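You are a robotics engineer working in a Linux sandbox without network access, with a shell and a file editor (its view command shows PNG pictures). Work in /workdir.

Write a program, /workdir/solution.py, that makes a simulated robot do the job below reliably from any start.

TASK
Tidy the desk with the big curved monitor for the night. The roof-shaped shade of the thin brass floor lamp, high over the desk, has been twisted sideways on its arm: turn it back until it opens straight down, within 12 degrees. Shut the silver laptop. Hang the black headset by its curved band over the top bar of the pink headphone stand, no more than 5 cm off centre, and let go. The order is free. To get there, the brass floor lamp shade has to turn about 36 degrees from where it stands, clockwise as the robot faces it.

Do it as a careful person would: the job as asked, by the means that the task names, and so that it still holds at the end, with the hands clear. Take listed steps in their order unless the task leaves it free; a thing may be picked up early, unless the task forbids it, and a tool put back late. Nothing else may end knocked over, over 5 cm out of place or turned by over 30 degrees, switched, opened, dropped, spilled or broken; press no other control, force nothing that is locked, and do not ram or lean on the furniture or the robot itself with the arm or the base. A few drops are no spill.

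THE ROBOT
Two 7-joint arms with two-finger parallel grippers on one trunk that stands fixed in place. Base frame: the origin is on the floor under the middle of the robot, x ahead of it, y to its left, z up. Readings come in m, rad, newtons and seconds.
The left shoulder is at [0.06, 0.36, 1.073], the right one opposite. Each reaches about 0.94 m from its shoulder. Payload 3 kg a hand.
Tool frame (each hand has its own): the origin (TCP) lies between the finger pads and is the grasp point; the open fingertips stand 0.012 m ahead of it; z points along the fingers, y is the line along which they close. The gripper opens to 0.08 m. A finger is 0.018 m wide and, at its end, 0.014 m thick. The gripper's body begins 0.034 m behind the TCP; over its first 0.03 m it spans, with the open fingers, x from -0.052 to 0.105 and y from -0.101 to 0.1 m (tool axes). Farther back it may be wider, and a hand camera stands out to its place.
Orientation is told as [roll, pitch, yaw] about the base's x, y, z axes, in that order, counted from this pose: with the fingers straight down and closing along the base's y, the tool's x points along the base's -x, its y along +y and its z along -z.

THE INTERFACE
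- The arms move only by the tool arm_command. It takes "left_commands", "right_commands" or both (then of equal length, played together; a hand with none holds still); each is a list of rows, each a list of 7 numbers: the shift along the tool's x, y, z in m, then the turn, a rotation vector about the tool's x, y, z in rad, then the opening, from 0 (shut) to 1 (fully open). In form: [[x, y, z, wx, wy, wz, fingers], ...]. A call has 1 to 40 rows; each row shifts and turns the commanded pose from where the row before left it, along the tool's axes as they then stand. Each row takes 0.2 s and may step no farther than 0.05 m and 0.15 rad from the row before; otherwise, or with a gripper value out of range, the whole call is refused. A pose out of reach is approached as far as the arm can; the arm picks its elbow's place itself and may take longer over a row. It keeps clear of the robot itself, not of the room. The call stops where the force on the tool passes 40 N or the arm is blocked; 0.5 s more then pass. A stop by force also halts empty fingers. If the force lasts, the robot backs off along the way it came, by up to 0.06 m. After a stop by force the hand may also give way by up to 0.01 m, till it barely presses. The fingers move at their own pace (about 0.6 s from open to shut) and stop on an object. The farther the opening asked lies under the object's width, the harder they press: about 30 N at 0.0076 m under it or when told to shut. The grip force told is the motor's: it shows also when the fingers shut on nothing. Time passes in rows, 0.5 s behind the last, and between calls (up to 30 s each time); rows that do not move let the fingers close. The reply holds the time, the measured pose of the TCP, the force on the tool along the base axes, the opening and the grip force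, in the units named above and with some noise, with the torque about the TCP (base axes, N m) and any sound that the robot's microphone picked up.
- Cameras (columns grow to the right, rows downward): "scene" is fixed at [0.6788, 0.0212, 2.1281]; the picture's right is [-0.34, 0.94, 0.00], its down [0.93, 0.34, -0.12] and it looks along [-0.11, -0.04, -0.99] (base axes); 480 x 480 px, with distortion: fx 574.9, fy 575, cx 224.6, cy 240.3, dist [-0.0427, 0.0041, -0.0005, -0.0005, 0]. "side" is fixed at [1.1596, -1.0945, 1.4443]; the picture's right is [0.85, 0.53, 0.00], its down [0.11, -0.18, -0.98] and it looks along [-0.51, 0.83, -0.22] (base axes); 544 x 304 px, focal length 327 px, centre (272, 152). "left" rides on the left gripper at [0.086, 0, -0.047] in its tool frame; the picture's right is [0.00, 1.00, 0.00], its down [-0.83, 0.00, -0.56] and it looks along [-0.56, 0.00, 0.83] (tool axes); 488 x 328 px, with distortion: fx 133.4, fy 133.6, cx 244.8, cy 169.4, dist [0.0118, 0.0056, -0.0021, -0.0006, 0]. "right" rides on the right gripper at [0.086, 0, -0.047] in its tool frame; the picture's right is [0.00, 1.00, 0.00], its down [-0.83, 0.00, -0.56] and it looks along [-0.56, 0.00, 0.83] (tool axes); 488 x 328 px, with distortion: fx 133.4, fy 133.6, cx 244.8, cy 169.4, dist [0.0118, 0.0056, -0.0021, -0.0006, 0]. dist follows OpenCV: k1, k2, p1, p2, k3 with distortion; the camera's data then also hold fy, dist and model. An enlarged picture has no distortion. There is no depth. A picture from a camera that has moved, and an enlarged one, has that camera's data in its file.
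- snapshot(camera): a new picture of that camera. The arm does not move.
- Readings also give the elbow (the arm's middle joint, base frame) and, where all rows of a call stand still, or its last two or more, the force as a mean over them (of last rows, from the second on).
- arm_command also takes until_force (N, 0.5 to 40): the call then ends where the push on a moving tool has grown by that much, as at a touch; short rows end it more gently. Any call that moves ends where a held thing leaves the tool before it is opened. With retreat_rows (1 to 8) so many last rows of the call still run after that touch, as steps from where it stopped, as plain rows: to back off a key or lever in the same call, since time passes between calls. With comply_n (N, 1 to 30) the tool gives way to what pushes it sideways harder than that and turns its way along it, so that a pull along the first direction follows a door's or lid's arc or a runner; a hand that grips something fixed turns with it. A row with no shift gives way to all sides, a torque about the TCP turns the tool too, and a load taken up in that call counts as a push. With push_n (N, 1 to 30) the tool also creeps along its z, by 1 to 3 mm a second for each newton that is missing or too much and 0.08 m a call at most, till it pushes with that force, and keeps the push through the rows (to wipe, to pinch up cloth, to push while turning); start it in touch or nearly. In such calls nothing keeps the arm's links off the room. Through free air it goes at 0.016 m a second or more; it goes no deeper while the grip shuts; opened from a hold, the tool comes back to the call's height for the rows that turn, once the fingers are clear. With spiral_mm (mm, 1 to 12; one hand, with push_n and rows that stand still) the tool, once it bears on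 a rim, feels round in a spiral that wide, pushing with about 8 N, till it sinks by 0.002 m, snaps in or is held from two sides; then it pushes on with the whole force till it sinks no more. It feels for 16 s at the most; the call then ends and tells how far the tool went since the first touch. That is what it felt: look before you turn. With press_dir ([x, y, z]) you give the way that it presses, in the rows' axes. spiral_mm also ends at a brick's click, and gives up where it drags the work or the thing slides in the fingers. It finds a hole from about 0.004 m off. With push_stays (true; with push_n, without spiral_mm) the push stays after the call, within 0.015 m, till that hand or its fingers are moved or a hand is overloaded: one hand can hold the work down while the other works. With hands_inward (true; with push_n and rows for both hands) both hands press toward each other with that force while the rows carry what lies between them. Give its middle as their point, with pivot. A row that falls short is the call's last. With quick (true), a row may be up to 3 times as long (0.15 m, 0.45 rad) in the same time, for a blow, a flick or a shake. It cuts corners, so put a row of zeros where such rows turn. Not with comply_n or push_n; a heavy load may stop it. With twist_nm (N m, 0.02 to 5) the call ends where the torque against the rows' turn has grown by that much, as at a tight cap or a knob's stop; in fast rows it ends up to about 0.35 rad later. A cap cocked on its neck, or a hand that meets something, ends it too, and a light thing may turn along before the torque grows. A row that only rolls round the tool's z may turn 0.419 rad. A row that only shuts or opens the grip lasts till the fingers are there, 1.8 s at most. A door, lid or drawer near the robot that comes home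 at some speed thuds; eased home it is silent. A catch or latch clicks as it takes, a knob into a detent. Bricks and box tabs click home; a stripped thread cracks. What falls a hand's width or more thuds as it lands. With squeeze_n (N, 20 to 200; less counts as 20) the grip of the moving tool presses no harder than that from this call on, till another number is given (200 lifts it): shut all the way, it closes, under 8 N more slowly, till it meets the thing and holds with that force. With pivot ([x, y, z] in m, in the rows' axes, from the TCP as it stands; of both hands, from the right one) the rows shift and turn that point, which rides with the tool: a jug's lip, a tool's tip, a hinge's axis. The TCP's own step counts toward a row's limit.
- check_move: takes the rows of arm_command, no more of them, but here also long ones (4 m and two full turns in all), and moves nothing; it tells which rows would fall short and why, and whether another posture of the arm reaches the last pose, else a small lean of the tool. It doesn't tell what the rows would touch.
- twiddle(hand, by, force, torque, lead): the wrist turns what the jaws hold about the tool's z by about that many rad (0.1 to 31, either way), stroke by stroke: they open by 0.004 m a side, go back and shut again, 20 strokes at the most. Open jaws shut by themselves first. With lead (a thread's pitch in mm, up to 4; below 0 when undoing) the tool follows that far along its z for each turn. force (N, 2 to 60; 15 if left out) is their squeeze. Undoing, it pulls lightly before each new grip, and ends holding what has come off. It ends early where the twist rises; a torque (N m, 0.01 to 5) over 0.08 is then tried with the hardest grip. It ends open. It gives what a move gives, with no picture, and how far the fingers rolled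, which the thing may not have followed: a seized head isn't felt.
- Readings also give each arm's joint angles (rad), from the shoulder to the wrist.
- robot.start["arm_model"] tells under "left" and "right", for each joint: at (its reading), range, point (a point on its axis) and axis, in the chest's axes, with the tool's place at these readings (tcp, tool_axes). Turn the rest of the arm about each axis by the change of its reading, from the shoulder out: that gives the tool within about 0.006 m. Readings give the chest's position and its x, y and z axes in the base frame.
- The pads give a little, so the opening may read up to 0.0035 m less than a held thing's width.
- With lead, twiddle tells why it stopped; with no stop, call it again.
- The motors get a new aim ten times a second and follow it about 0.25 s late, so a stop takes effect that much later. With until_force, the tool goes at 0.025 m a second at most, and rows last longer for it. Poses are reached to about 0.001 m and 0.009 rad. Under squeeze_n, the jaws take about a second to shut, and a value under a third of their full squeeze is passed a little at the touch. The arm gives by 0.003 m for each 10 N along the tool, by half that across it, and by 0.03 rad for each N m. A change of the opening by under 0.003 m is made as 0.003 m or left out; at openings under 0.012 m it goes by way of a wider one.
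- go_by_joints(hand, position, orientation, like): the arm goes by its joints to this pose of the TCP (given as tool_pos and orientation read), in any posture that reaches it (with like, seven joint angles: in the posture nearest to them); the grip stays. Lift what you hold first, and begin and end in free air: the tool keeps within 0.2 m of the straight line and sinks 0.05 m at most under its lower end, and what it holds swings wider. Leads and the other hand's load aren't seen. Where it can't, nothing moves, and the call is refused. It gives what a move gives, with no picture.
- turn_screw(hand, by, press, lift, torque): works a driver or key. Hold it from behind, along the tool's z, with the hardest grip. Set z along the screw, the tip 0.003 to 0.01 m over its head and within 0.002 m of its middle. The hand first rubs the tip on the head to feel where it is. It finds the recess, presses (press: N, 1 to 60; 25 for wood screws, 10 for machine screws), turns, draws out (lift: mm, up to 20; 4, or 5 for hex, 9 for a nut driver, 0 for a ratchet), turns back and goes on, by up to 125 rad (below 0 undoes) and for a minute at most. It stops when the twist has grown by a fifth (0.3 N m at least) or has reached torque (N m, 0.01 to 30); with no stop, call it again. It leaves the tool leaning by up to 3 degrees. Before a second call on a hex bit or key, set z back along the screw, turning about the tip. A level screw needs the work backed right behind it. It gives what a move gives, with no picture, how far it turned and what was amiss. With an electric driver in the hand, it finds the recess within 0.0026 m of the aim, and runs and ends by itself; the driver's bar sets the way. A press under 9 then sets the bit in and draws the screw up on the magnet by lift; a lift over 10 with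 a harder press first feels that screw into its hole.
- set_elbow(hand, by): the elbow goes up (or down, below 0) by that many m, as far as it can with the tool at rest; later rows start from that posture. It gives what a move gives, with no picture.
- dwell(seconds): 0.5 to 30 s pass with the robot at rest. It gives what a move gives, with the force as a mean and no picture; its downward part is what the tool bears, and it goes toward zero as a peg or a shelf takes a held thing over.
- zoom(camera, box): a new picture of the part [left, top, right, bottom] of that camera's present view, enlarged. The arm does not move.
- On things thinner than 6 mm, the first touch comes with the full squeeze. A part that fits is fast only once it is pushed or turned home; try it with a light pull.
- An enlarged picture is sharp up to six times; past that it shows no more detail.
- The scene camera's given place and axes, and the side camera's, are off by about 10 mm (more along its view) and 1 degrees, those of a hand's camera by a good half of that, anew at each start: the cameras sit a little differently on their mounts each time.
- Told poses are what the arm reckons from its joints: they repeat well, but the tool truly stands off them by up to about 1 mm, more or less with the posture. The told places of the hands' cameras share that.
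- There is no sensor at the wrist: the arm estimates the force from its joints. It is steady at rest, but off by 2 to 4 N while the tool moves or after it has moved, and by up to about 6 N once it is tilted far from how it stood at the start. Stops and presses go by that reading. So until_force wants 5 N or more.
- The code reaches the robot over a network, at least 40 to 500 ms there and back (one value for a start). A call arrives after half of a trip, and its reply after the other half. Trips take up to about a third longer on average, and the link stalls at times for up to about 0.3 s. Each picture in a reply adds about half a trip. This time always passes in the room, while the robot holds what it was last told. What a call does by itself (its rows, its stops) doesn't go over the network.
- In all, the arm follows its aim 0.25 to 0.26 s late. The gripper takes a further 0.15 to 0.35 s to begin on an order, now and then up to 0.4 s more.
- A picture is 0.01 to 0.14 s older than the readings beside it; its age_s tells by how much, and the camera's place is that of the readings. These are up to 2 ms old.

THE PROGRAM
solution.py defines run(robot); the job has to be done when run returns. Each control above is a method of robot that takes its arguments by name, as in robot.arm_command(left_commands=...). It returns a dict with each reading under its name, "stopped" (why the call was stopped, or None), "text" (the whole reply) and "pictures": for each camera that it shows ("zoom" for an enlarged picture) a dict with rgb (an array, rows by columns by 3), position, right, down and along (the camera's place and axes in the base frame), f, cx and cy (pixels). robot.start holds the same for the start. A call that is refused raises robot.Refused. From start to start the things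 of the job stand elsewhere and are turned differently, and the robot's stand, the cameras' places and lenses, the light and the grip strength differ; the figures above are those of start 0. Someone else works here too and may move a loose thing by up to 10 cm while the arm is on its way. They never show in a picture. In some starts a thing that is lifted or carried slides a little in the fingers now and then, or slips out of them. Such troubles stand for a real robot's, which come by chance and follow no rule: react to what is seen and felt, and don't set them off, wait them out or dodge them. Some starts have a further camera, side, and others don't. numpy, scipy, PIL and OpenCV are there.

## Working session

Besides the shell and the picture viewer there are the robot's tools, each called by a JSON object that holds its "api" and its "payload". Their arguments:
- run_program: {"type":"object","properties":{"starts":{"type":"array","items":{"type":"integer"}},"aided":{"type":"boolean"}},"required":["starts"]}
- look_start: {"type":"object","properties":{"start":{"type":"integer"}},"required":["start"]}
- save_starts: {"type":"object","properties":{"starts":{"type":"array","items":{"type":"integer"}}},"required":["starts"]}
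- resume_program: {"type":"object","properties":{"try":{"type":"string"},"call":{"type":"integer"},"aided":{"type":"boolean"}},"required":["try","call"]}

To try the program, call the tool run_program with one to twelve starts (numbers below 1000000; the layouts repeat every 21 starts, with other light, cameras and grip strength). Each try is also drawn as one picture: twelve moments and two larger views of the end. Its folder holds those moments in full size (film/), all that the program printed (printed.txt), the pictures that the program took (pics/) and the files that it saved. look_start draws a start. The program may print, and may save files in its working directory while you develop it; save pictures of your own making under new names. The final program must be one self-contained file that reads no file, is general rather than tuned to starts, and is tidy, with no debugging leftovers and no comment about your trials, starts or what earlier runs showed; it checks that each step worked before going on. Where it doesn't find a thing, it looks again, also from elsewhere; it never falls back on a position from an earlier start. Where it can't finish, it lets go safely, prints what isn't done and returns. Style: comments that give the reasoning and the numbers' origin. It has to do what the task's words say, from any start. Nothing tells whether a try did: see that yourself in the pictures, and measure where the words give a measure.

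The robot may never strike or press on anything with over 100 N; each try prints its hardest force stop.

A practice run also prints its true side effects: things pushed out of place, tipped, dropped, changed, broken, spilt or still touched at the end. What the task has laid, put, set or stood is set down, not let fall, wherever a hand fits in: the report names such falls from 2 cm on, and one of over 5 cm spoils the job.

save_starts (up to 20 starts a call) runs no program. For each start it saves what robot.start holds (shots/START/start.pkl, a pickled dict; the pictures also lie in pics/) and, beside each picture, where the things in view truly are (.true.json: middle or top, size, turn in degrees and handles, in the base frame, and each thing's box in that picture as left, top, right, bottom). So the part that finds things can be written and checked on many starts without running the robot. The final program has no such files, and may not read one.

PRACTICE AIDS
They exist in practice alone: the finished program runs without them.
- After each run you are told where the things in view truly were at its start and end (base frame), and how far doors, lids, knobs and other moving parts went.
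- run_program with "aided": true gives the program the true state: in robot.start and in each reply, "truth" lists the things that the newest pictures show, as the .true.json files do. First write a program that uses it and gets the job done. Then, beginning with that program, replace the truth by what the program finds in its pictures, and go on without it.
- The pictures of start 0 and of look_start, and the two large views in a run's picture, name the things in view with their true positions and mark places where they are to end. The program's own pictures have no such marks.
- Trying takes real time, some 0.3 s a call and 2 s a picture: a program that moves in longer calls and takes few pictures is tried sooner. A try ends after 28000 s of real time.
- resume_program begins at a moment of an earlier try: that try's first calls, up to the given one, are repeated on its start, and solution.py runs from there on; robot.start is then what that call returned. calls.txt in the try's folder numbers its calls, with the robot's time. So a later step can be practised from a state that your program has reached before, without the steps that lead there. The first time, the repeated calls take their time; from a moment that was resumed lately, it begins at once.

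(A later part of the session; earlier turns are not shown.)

{"api": "run_program", "payload": {"starts": [44,45,49,53,54,55], "aided": true}}

```text
start 44: the program ran to its end; ended at 381 s after 160 calls; force stops 0; side effects: none; picture: runs/025_start44/film.png
truly, at the start (base frame, m): brass floor lamp shade middle [0.661, 0.017, 1.32], turned to -36.0 degrees (shut -40.0, open 40.0); silver laptop lid middle [0.735, -0.292, 0.844], turned to 104.1 degrees (shut 0.0, open 130.0); headset middle [0.37, -0.046, 0.813], turned 0.0 degrees; headphone stand middle [0.478, 0.17, 0.812], turned -90.0 degrees
truly, at the end (base frame, m): brass floor lamp shade middle [0.661, 0.017, 1.32], turned to -36.0 degrees (shut -40.0, open 40.0); silver laptop lid middle [0.736, -0.292, 0.844], turned to 104.1 degrees (shut 0.0, open 130.0); headset middle [0.488, 0.17, 0.828], turned 90.0 degrees; headphone stand middle [0.478, 0.17, 0.812], turned -90.0 degrees
truly, parts that move: brass floor lamp shade turns from -40 (shut) to 40 (open) degrees: -36 at the start, -36 to -36 on the way, -36 at the end; silver laptop lid turns from 0 (shut) to 130 (open) degrees: 104.1 at the start, 104.1 to 104.1 on the way, 104.1 at the end; silver laptop power button slides from 0 (shut) to 2 (open) mm: -0 at the start, -0 to -0 on the way, -0 at the end; mist diffuser lid turns from 0 (shut) to 100 (open) degrees: -0 at the start, -0 to -0 on the way, -0 at the end; mist diffuser mist button slides from 0 (shut) to 2 (open) mm: -0 at the start, -0 to -0 on the way, -0 at the end; brass floor lamp switch turns from -12 (shut) to 12 (open) degrees: -12 at the start, -12 to -12 on the way, -12 at the end
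Hanging the headset: PRACTICE DROP t=0.84 at [-0.041 -0.152  0.069] yaw -14 roll -14 -> [0.452, 0.094, 0.788] tilt 59
Done.

start 45: the program ran to its end; ended at 356 s after 158 calls; force stops 0; side effects: none; picture: runs/025_start45/film.png
truly, at the start (base frame, m): brass floor lamp shade middle [0.611, -0.033, 1.32], turned to -36.0 degrees (shut -40.0, open 40.0); silver laptop lid middle [0.686, -0.342, 0.844], turned to 104.1 degrees (shut 0.0, open 130.0); headset middle [0.317, -0.054, 0.813], turned 175.0 degrees; headphone stand middle [0.428, 0.12, 0.812], turned -90.0 degrees; brass floor lamp switch middle [0.741, -0.04, 1.337], turned to -12.0 degrees (shut -12.0, open 12.0)
truly, at the end (base frame, m): brass floor lamp shade middle [0.611, -0.033, 1.32], turned to -36.0 degrees (shut -40.0, open 40.0); silver laptop lid middle [0.686, -0.342, 0.844], turned to 104.1 degrees (shut 0.0, open 130.0); headset middle [0.44, 0.131, 0.828], turned -88.0 degrees; headphone stand middle [0.43, 0.131, 0.812], turned -88.0 degrees
truly, parts that move: brass floor lamp shade turns from -40 (shut) to 40 (open) degrees: -36 at the start, -36 to -36 on the way, -36 at the end; silver laptop lid turns from 0 (shut) to 130 (open) degrees: 104.1 at the start, 104.1 to 104.1 on the way, 104.1 at the end; brass floor lamp switch turns from -12 (shut) to 12 (open) degrees: -12 at the start, -12 to -12 on the way, -12 at the end; silver laptop power button slides from 0 (shut) to 2 (open) mm: -0 at the start, -0 to -0 on the way, -0 at the end; mist diffuser lid turns from 0 (shut) to 100 (open) degrees: -0 at the start, -0 to -0 on the way, -0 at the end
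Hanging the headset: PRACTICE DROP t=0.77 at [-0.047 -0.148  0.068] yaw -21 roll -13 -> [0.417, 0.044, 0.779] tilt 67
Done.

start 49: the program ran to its end; ended at 201 s after 110 calls; force stops 0; side effects: none; picture: runs/025_start49/film.png
truly, at the start (base frame, m): brass floor lamp shade middle [0.61, -0.083, 1.32], turned to -36.0 degrees (shut -40.0, open 40.0); silver laptop lid middle [0.685, -0.392, 0.844], turned to 104.1 degrees (shut 0.0, open 130.0); headset middle [0.355, -0.051, 0.813], turned 84.0 degrees; headphone stand middle [0.428, 0.07, 0.812], turned -90.0 degrees; brass floor lamp switch middle [0.741, -0.09, 1.337], turned to -12.0 degrees (shut -12.0, open 12.0)
truly, at the end (base frame, m): brass floor lamp shade middle [0.61, -0.083, 1.32], turned to -36.0 degrees (shut -40.0, open 40.0); silver laptop lid middle [0.685, -0.392, 0.844], turned to 104.1 degrees (shut 0.0, open 130.0); headset middle [0.438, 0.07, 0.828], turned 90.0 degrees; headphone stand middle [0.428, 0.07, 0.812], turned -90.0 degrees
truly, parts that move: brass floor lamp shade turns from -40 (shut) to 40 (open) degrees: -36 at the start, -36 to -36 on the way, -36 at the end; silver laptop lid turns from 0 (shut) to 130 (open) degrees: 104.1 at the start, 104.1 to 104.1 on the way, 104.1 at the end; brass floor lamp switch turns from -12 (shut) to 12 (open) degrees: -12 at the start, -12 to -12 on the way, -12 at the end; silver laptop power button slides from 0 (shut) to 2 (open) mm: -0 at the start, -0 to -0 on the way, -0 at the end; mist diffuser lid turns from 0 (shut) to 100 (open) degrees: -0 at the start, -0 to -0 on the way, -0 at the end
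Hanging the headset: PRACTICE DROP t=0.94 at [-0.032 -0.14   0.071] yaw -1 roll 5 -> [0.387, -0.225, 0.748] tilt 104
Done.

start 53: the program ran to its end; ended at 1416 s after 483 calls; force stops 0; side effects: headset tipped; picture: runs/025_start53/film.png
truly, at the start (base frame, m): brass floor lamp shade middle [0.661, 0.017, 1.32], turned to -36.0 degrees (shut -40.0, open 40.0); silver laptop lid middle [0.736, -0.292, 0.844], turned to 104.1 degrees (shut 0.0, open 130.0); headset middle [0.389, 0.052, 0.813], turned 97.0 degrees; headphone stand middle [0.478, 0.17, 0.812], turned -90.0 degrees
truly, at the end (base frame, m): brass floor lamp shade middle [0.661, 0.017, 1.32], turned to -36.0 degrees (shut -40.0, open 40.0); silver laptop lid middle [0.736, -0.292, 0.844], turned to 104.1 degrees (shut 0.0, open 130.0); headset middle [0.447, 0.135, 0.792], turned 84.0 degrees; headphone stand middle [0.478, 0.208, 0.812], turned -101.0 degrees
truly, parts that move: brass floor lamp shade turns from -40 (shut) to 40 (open) degrees: -36 at the start, -36 to -36 on the way, -36 at the end; silver laptop lid turns from 0 (shut) to 130 (open) degrees: 104.1 at the start, 104.1 to 104.1 on the way, 104.1 at the end
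Hanging the headset: PRACTICE DROP t=1.14 at [-0.025 -0.126  0.072] yaw 0 roll -5 -> [0.445, 0.1, 0.804] tilt 35
Hanging the headset: the hand has no room to reach the band
Hanging the headset: the hand has no room to reach the band
Hanging the headset: the hand has no room to reach the band
Hanging the headset: the hand has no room to reach the band
Hanging the headset: the hand has no room to reach the band
Hanging the headset: the hand has no room to reach the band
Hanging the headset: the hand has no room to reach the band
Not done: Hanging the headset

start 54: the program ran to its end; ended at 386 s after 164 calls; force stops 0; side effects: none; picture: runs/025_start54/film.png
truly, at the start (base frame, m): brass floor lamp shade middle [0.611, -0.033, 1.32], turned to -36.0 degrees (shut -40.0, open 40.0); silver laptop lid middle [0.685, -0.342, 0.844], turned to 104.1 degrees (shut 0.0, open 130.0); headset middle [0.313, -0.146, 0.813], turned -1.0 degrees; headphone stand middle [0.428, 0.12, 0.812], turned -90.0 degrees
truly, at the end (base frame, m): brass floor lamp shade middle [0.611, -0.033, 1.32], turned to -36.0 degrees (shut -40.0, open 40.0); silver laptop lid middle [0.685, -0.342, 0.844], turned to 104.1 degrees (shut 0.0, open 130.0); headset middle [0.44, 0.121, 0.828], turned 93.0 degrees; headphone stand middle [0.43, 0.12, 0.812], turned -87.0 degrees
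truly, parts that move: brass floor lamp shade turns from -40 (shut) to 40 (open) degrees: -36 at the start, -36 to -36 on the way, -36 at the end; silver laptop lid turns from 0 (shut) to 130 (open) degrees: 104.1 at the start, 104.1 to 104.1 on the way, 104.1 at the end; silver laptop power button slides from 0 (shut) to 2 (open) mm: -0 at the start, -0 to -0 on the way, -0 at the end; brass floor lamp switch turns from -12 (shut) to 12 (open) degrees: -12 at the start, -12 to -12 on the way, -12 at the end
Hanging the headset: PRACTICE DROP t=0.88 at [-0.039 -0.156  0.07 ] yaw -11 roll -11 -> [0.388, 0.046, 0.778] tilt 69
Done.

start 55: the program ran to its end; ended at 353 s after 158 calls; force stops 0; side effects: none; picture: runs/025_start55/film.png
truly, at the start (base frame, m): brass floor lamp shade middle [0.611, -0.033, 1.32], turned to -36.0 degrees (shut -40.0, open 40.0); silver laptop lid middle [0.686, -0.342, 0.844], turned to 104.1 degrees (shut 0.0, open 130.0); headset middle [0.317, -0.101, 0.813], turned -177.0 degrees; headphone stand middle [0.428, 0.12, 0.812], turned -90.0 degrees
truly, at the end (base frame, m): brass floor lamp shade middle [0.611, -0.033, 1.32], turned to -36.0 degrees (shut -40.0, open 40.0); silver laptop lid middle [0.686, -0.342, 0.844], turned to 104.1 degrees (shut 0.0, open 130.0); headset middle [0.44, 0.123, 0.828], turned -89.0 degrees; headphone stand middle [0.43, 0.121, 0.812], turned -88.0 degrees
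truly, parts that move: brass floor lamp shade turns from -40 (shut) to 40 (open) degrees: -36 at the start, -36 to -36 on the way, -36 at the end; silver laptop lid turns from 0 (shut) to 130 (open) degrees: 104.1 at the start, 104.1 to 104.1 on the way, 104.1 at the end; silver laptop power button slides from 0 (shut) to 2 (open) mm: -0 at the start, -0 to -0 on the way, -0 at the end; mist diffuser lid turns from 0 (shut) to 100 (open) degrees: -0 at the start, -0 to -0 on the way, -0 at the end; mist diffuser mist button slides from 0 (shut) to 2 (open) mm: -0 at the start, -0 to -0 on the way, -0 at the end; brass floor lamp switch turns from -12 (shut) to 12 (open) degrees: -12 at the start, -12 to -12 on the way, -12 at the end
Hanging the headset: PRACTICE DROP t=0.75 at [-0.048 -0.159  0.068] yaw -21 roll -11 -> [0.392, 0.043, 0.775] tilt 73
Done.
```

```bash
cd /workdir && cut -c1-230 runs/025_start53/log.txt | sed -E 's/\.0\b//g; s/, / /g' | awk '/PRACTICE/{f=1} f' | grep -vE "STAND|SEARCH HEAD" | grep -vE " (1\.[0-3][0-9]*)\] \[" | head -48
```

```text
PRINT Hanging the headset: PRACTICE DROP t=1.14 at [-0.025 -0.126  0.072] yaw 0 roll -5 -> [0.445 0.1 0.804] tilt 35
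SEARCH LOOSE_HEADSET [50 51] [0.79 0.84] err [4.5 1 -9.6 37 0.7 0.3 0] ('tilt' 35) pose [449.6 70.4 753.7 37 0.7 179.4 0] 22.7s
FIT LOOSE_HEADSET [53 55] [0.86 0.91] err [1 1 -1 35.1 0.8 0.5 0] ('tilt' 35) moved [-3.4 1.3 7.6 -1.9 0.1 0.2 0] mounts [0.8 1.7 1.4 -3.4 -2.6 1.8 0 0 0 0 0 0]
  #56 L 15 {} t 110.3 [0.3128 0.0794 0.9498] [-0 -41 37] F [0.9 1.4 -2.7] gap 0.0358 q [-0.2 -1 1.5 2.7 0.4 0.8 1.4] E [-0.17 0.23 1.26]  
  #57 L 28 {'until_force': 8} t 116.6 [0.3861 0.133 0.8448] [0 -41 36] F [-0.8 0.5 -3.4] gap 0.0358 q [-0.8 -0.9 1.9 2.8 0.4 0.3 1.4] E [-0.07 0.13 1.26]  
  #58 L 1 {} t 117.9 [0.3861 0.133 0.8448] [0 -41 36] F [-0.5 0.5 -3.3] gap 0.0218 q [-0.8 -0.9 1.9 2.8 0.4 0.3 1.4] E [-0.07 0.13 1.26]  
    truth headset [0.445 0.1 0.804] -> [0.444 0.048 0.814] 90 2
  #59 L 38 {} t 126.2 [0.3865 0.0463 0.8636] [0 -53 -1] F [0.1 3.8 -4.2] gap 0.0218 q [-0.8 -1 2 2.8 0.3 -0.3 1.2] E [-0.09 0.11 1.23]  
    truth headset [0.444 0.048 0.814] -> [0.444 0.053 0.814] 90 5
  #60 L 1 {} t 127.5 [0.3865 0.0464 0.8636] [0 -53 -1] F [0.1 4.1 -4.3] gap 0.0378 q [-0.8 -1 2 2.8 0.3 -0.3 1.2] E [-0.09 0.11 1.23]  
    truth headset [0.444 0.053 0.814] -> [0.443 0.104 0.803] 90 38
    truth headphone stand [0.477 0.17 0.812] -> [0.474 0.174 0.812] -96 1
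  #61 L 7 {} t 129.6 [0.2746 0.048 0.9472] [0 -53 -1] F [1.3 1.6 -3.7] gap 0.0378 q [0 -1 1.6 3 0.4 0.2 1.2] E [-0.21 0.29 1.25]  
    SHORT 0.0031 0.008
SEARCH LOOSE_HEADSET [73 74] [0.75 0.84] err [4.7 1.1 -9 40.1 0.5 0.1 0] ('tilt' 38) pose [448.1 72.3 755 40.1 0.5 180.1 0] 25.7s
FIT LOOSE_HEADSET [76 78] [0.96 0.8 ] err [1.2 0.9 -1 37.6 0.7 0.4 0] ('tilt' 38) moved [-3.2 1.5 6.6 -2.5 0.2 0.3 0] mounts [1.1 1.7 1.4 -3.3 -3.3 3.5 0 0 0 0 0 0]
  #79 L 15 {} t 185.6 [0.3156 0.0812 0.9506] [-0 -39 39] F [-0.3 1.5 -2.8] gap 0.0356 q [0.1 -0.4 1 2.7 -0.4 0.8 2.1] E [-0.03 0.29 1.38]  
  #80 L 29 {'until_force': 8} t 192.1 [0.3846 0.1362 0.8428] [0 -39 38] F [-1.3 1.4 -1.7] gap 0.0356 q [-0.8 -0.7 1.8 2.8 -0 0.3 1.7] E [-0.03 0.14 1.3]  
  #81 L 1 {} t 193.3 [0.3846 0.1362 0.8429] [0 -39 38] F [-1.4 1.3 -1.8] gap 0.0216 q [-0.8 -0.7 1.8 2.8 -0 0.3 1.7] E [-0.03 0.14 1.3]  
    truth headset [0.443 0.104 0.803] -> [0.443 0.049 0.814] 91 2
  #82 L 39 {} t 201.8 [0.3855 0.0469 0.864] [0 -53 0] F [0.7 2.3 -2.8] gap 0.0216 q [-0.7 -1 1.9 2.8 -0.2 -0.3 1.6] E [-0.1 0.11 1.22]  
    truth headset [0.443 0.049 0.814] -> [0.443 0.054 0.814] 91 4
  #83 L 1 {} t 203.1 [0.3855 0.047 0.864] [0 -53 0] F [0.7 2.5 -2.8] gap 0.0376 q [-0.7 -1 1.9 2.8 -0.2 -0.3 1.6] E [-0.1 0.11 1.22]  
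    truth headset [0.443 0.054 0.814] -> [0.442 0.114 0.8] 90 44
    truth headphone stand [0.474 0.174 0.812] -> [0.468 0.182 0.812] -107 1
  #84 L 8 {} t 205.4 [0.2739 0.0453 0.948] [0 -53 0] F [1 1.1 -3.4] gap 0.0376 q [0.1 -0.9 1.4 3 -0.1 0.2 1.5] E [-0.18 0.29 1.28]  
SEARCH LOOSE_HEADSET [95 96] [0.68 0.86] err [3.5 0.4 -10.6 46 1 0.3 0] ('tilt' 44) pose [446.3 77.7 754 46 1 180.3 0] 25.0s
FIT LOOSE_HEADSET [98 100] [0.93 0.77] err [0.8 0.9 -1.3 43.7 0.7 0.6 0] ('tilt' 44) moved [-2.6 2 7.8 -2.4 -0.3 0.4 0] mounts [1.5 1.7 1.5 -2.7 -3.6 3.7 0 0 0 0 0 0]
PRINT Hanging the headset: the hand has no room to reach the band
SEARCH LOOSE_HEADSET [112 113] [0.65 0.85] err [3.8 0.5 -9.8 46 0.9 0.3 0] ('tilt' 44) pose [446.5 77.8 754.7 46 0.9 180.3 0] 23.5s
FIT LOOSE_HEADSET [115 117] [0.95 0.77] err [0.8 0.7 -1.5 43.7 0.7 0.7 0] ('tilt' 44) moved [-2.9 1.7 6.9 -2.3 -0.2 0.3 0] mounts [1.5 2 1.4 -2.8 -4.5 3.6 0 0 0 0 0 0]
  #118 L 15 {} t 307.9 [0.3233 0.0962 0.9495] [-1 -35 43] F [0.4 0.8 -3.3] gap 0.0366 q [0.2 -0.4 0.9 2.7 -0.5 0.8 2.1] E [-0.01 0.31 1.39]  
  #119 L 29 {'until_force': 8} t 314.4 [0.3829 0.1504 0.8356] [0 -35 42] F [-1.6 -0.2 -0.7] gap 0.0366 q [-0.9 -0.6 1.8 2.8 -0.1 0.3 1.8] E [-0 0.15 1.32]  
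  #120 L 1 {} t 315.6 [0.383 0.1504 0.8357] [0 -35 43] F [-1.5 -0.2 -0.9] gap 0.0216 q [-0.9 -0.6 1.8 2.8 -0.1 0.3 1.8] E [-0 0.15 1.32]  
    truth headset [0.442 0.114 0.8] -> [0.442 0.054 0.814] 91 4
  #121 L 40 {} t 324.3 [0.3835 0.055 0.8633] [1 -52 4] F [0 2.7 -3.9] gap 0.0216 q [-0.7 -1 1.9 2.8 -0.1 -0.2 1.6] E [-0.1 0.12 1.23]  
    truth headset [0.442 0.054 0.814] -> [0.442 0.049 0.814] 91 1
  #122 L 4 {} t 325.8 [0.3836 0.0465 0.8636] [0 -52 0] F [-0.7 2.9 -3] gap 0.0216 q [-0.7 -1 1.9 2.8 -0.1 -0.2 1.6] E [-0.1 0.12 1.22]  
    truth headset [0.442 0.049 0.814] -> [0.442 0.054 0.814] 91 4
  #123 L 1 {} t 326.9 [0.3835 0.0465 0.8636] [0 -52 0] F [-0.7 3.1 -3.1] gap 0.0376 q [-0.7 -1 1.9 2.8 -0.1 -0.2 1.6] E [-0.1 0.12 1.22]  
    truth headset [0.442 0.054 0.814] -> [0.441 0.12 0.798] 90 47
    truth headphone stand [0.468 0.182 0.812] -> [0.468 0.191 0.812] -110 1
  #124 L 8 {} t 329.1 [0.2722 0.0461 0.9484] [0 -52 0] F [0.9 0.9 -3.5] gap 0.0376 q [0.1 -0.9 1.4 3 -0.1 0.2 1.5] E [-0.19 0.3 1.28]  
SEARCH LOOSE_HEADSET [135 136] [0.73 0.87] err [3.4 0.8 -9 49.4 1 0.3 0] ('tilt' 47) pose [445.2 82.1 755.8 49.4 1 180.3 0] 20.8s
FIT LOOSE_HEADSET [138 140] [0.94 0.8 ] err [0.6 0.6 -1.6 47.2 0.7 0.6 0] ('tilt' 47) moved [-2.8 1.2 5.9 -2.2 -0.4 0.4 0] mounts [1.4 1.7 1.5 -2.6 -4 3.6 0 0 0 0 0 0]
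  #141 L 15 {} t 377.8 [0.3268 0.1074 0.9476] [0 -33 44] F [0.2 0 -2] gap 0.0362 q [-0.2 -0.7 1.2 2.8 0.1 0.7 1.7] E [-0.1 0.26 1.34]  
  #142 L 28 {'until_force': 8} t 384 [0.3816 0.159 0.8296] [0 -33 44] F [0.1 0.6 -2.7] gap 0.0362 q [-1 -0.6 1.9 2.8 -0.1 0.2 1.8] E [0.01 0.16 1.33]  
  #143 L 1 {} t 385.1 [0.3814 0.1589 0.8296] [-0 -33 44] F [0 0.5 -3] gap 0.0222 q [-0.9 -0.6 1.9 2.8 -0.1 0.2 1.8] E [0.01 0.16 1.32]  
```

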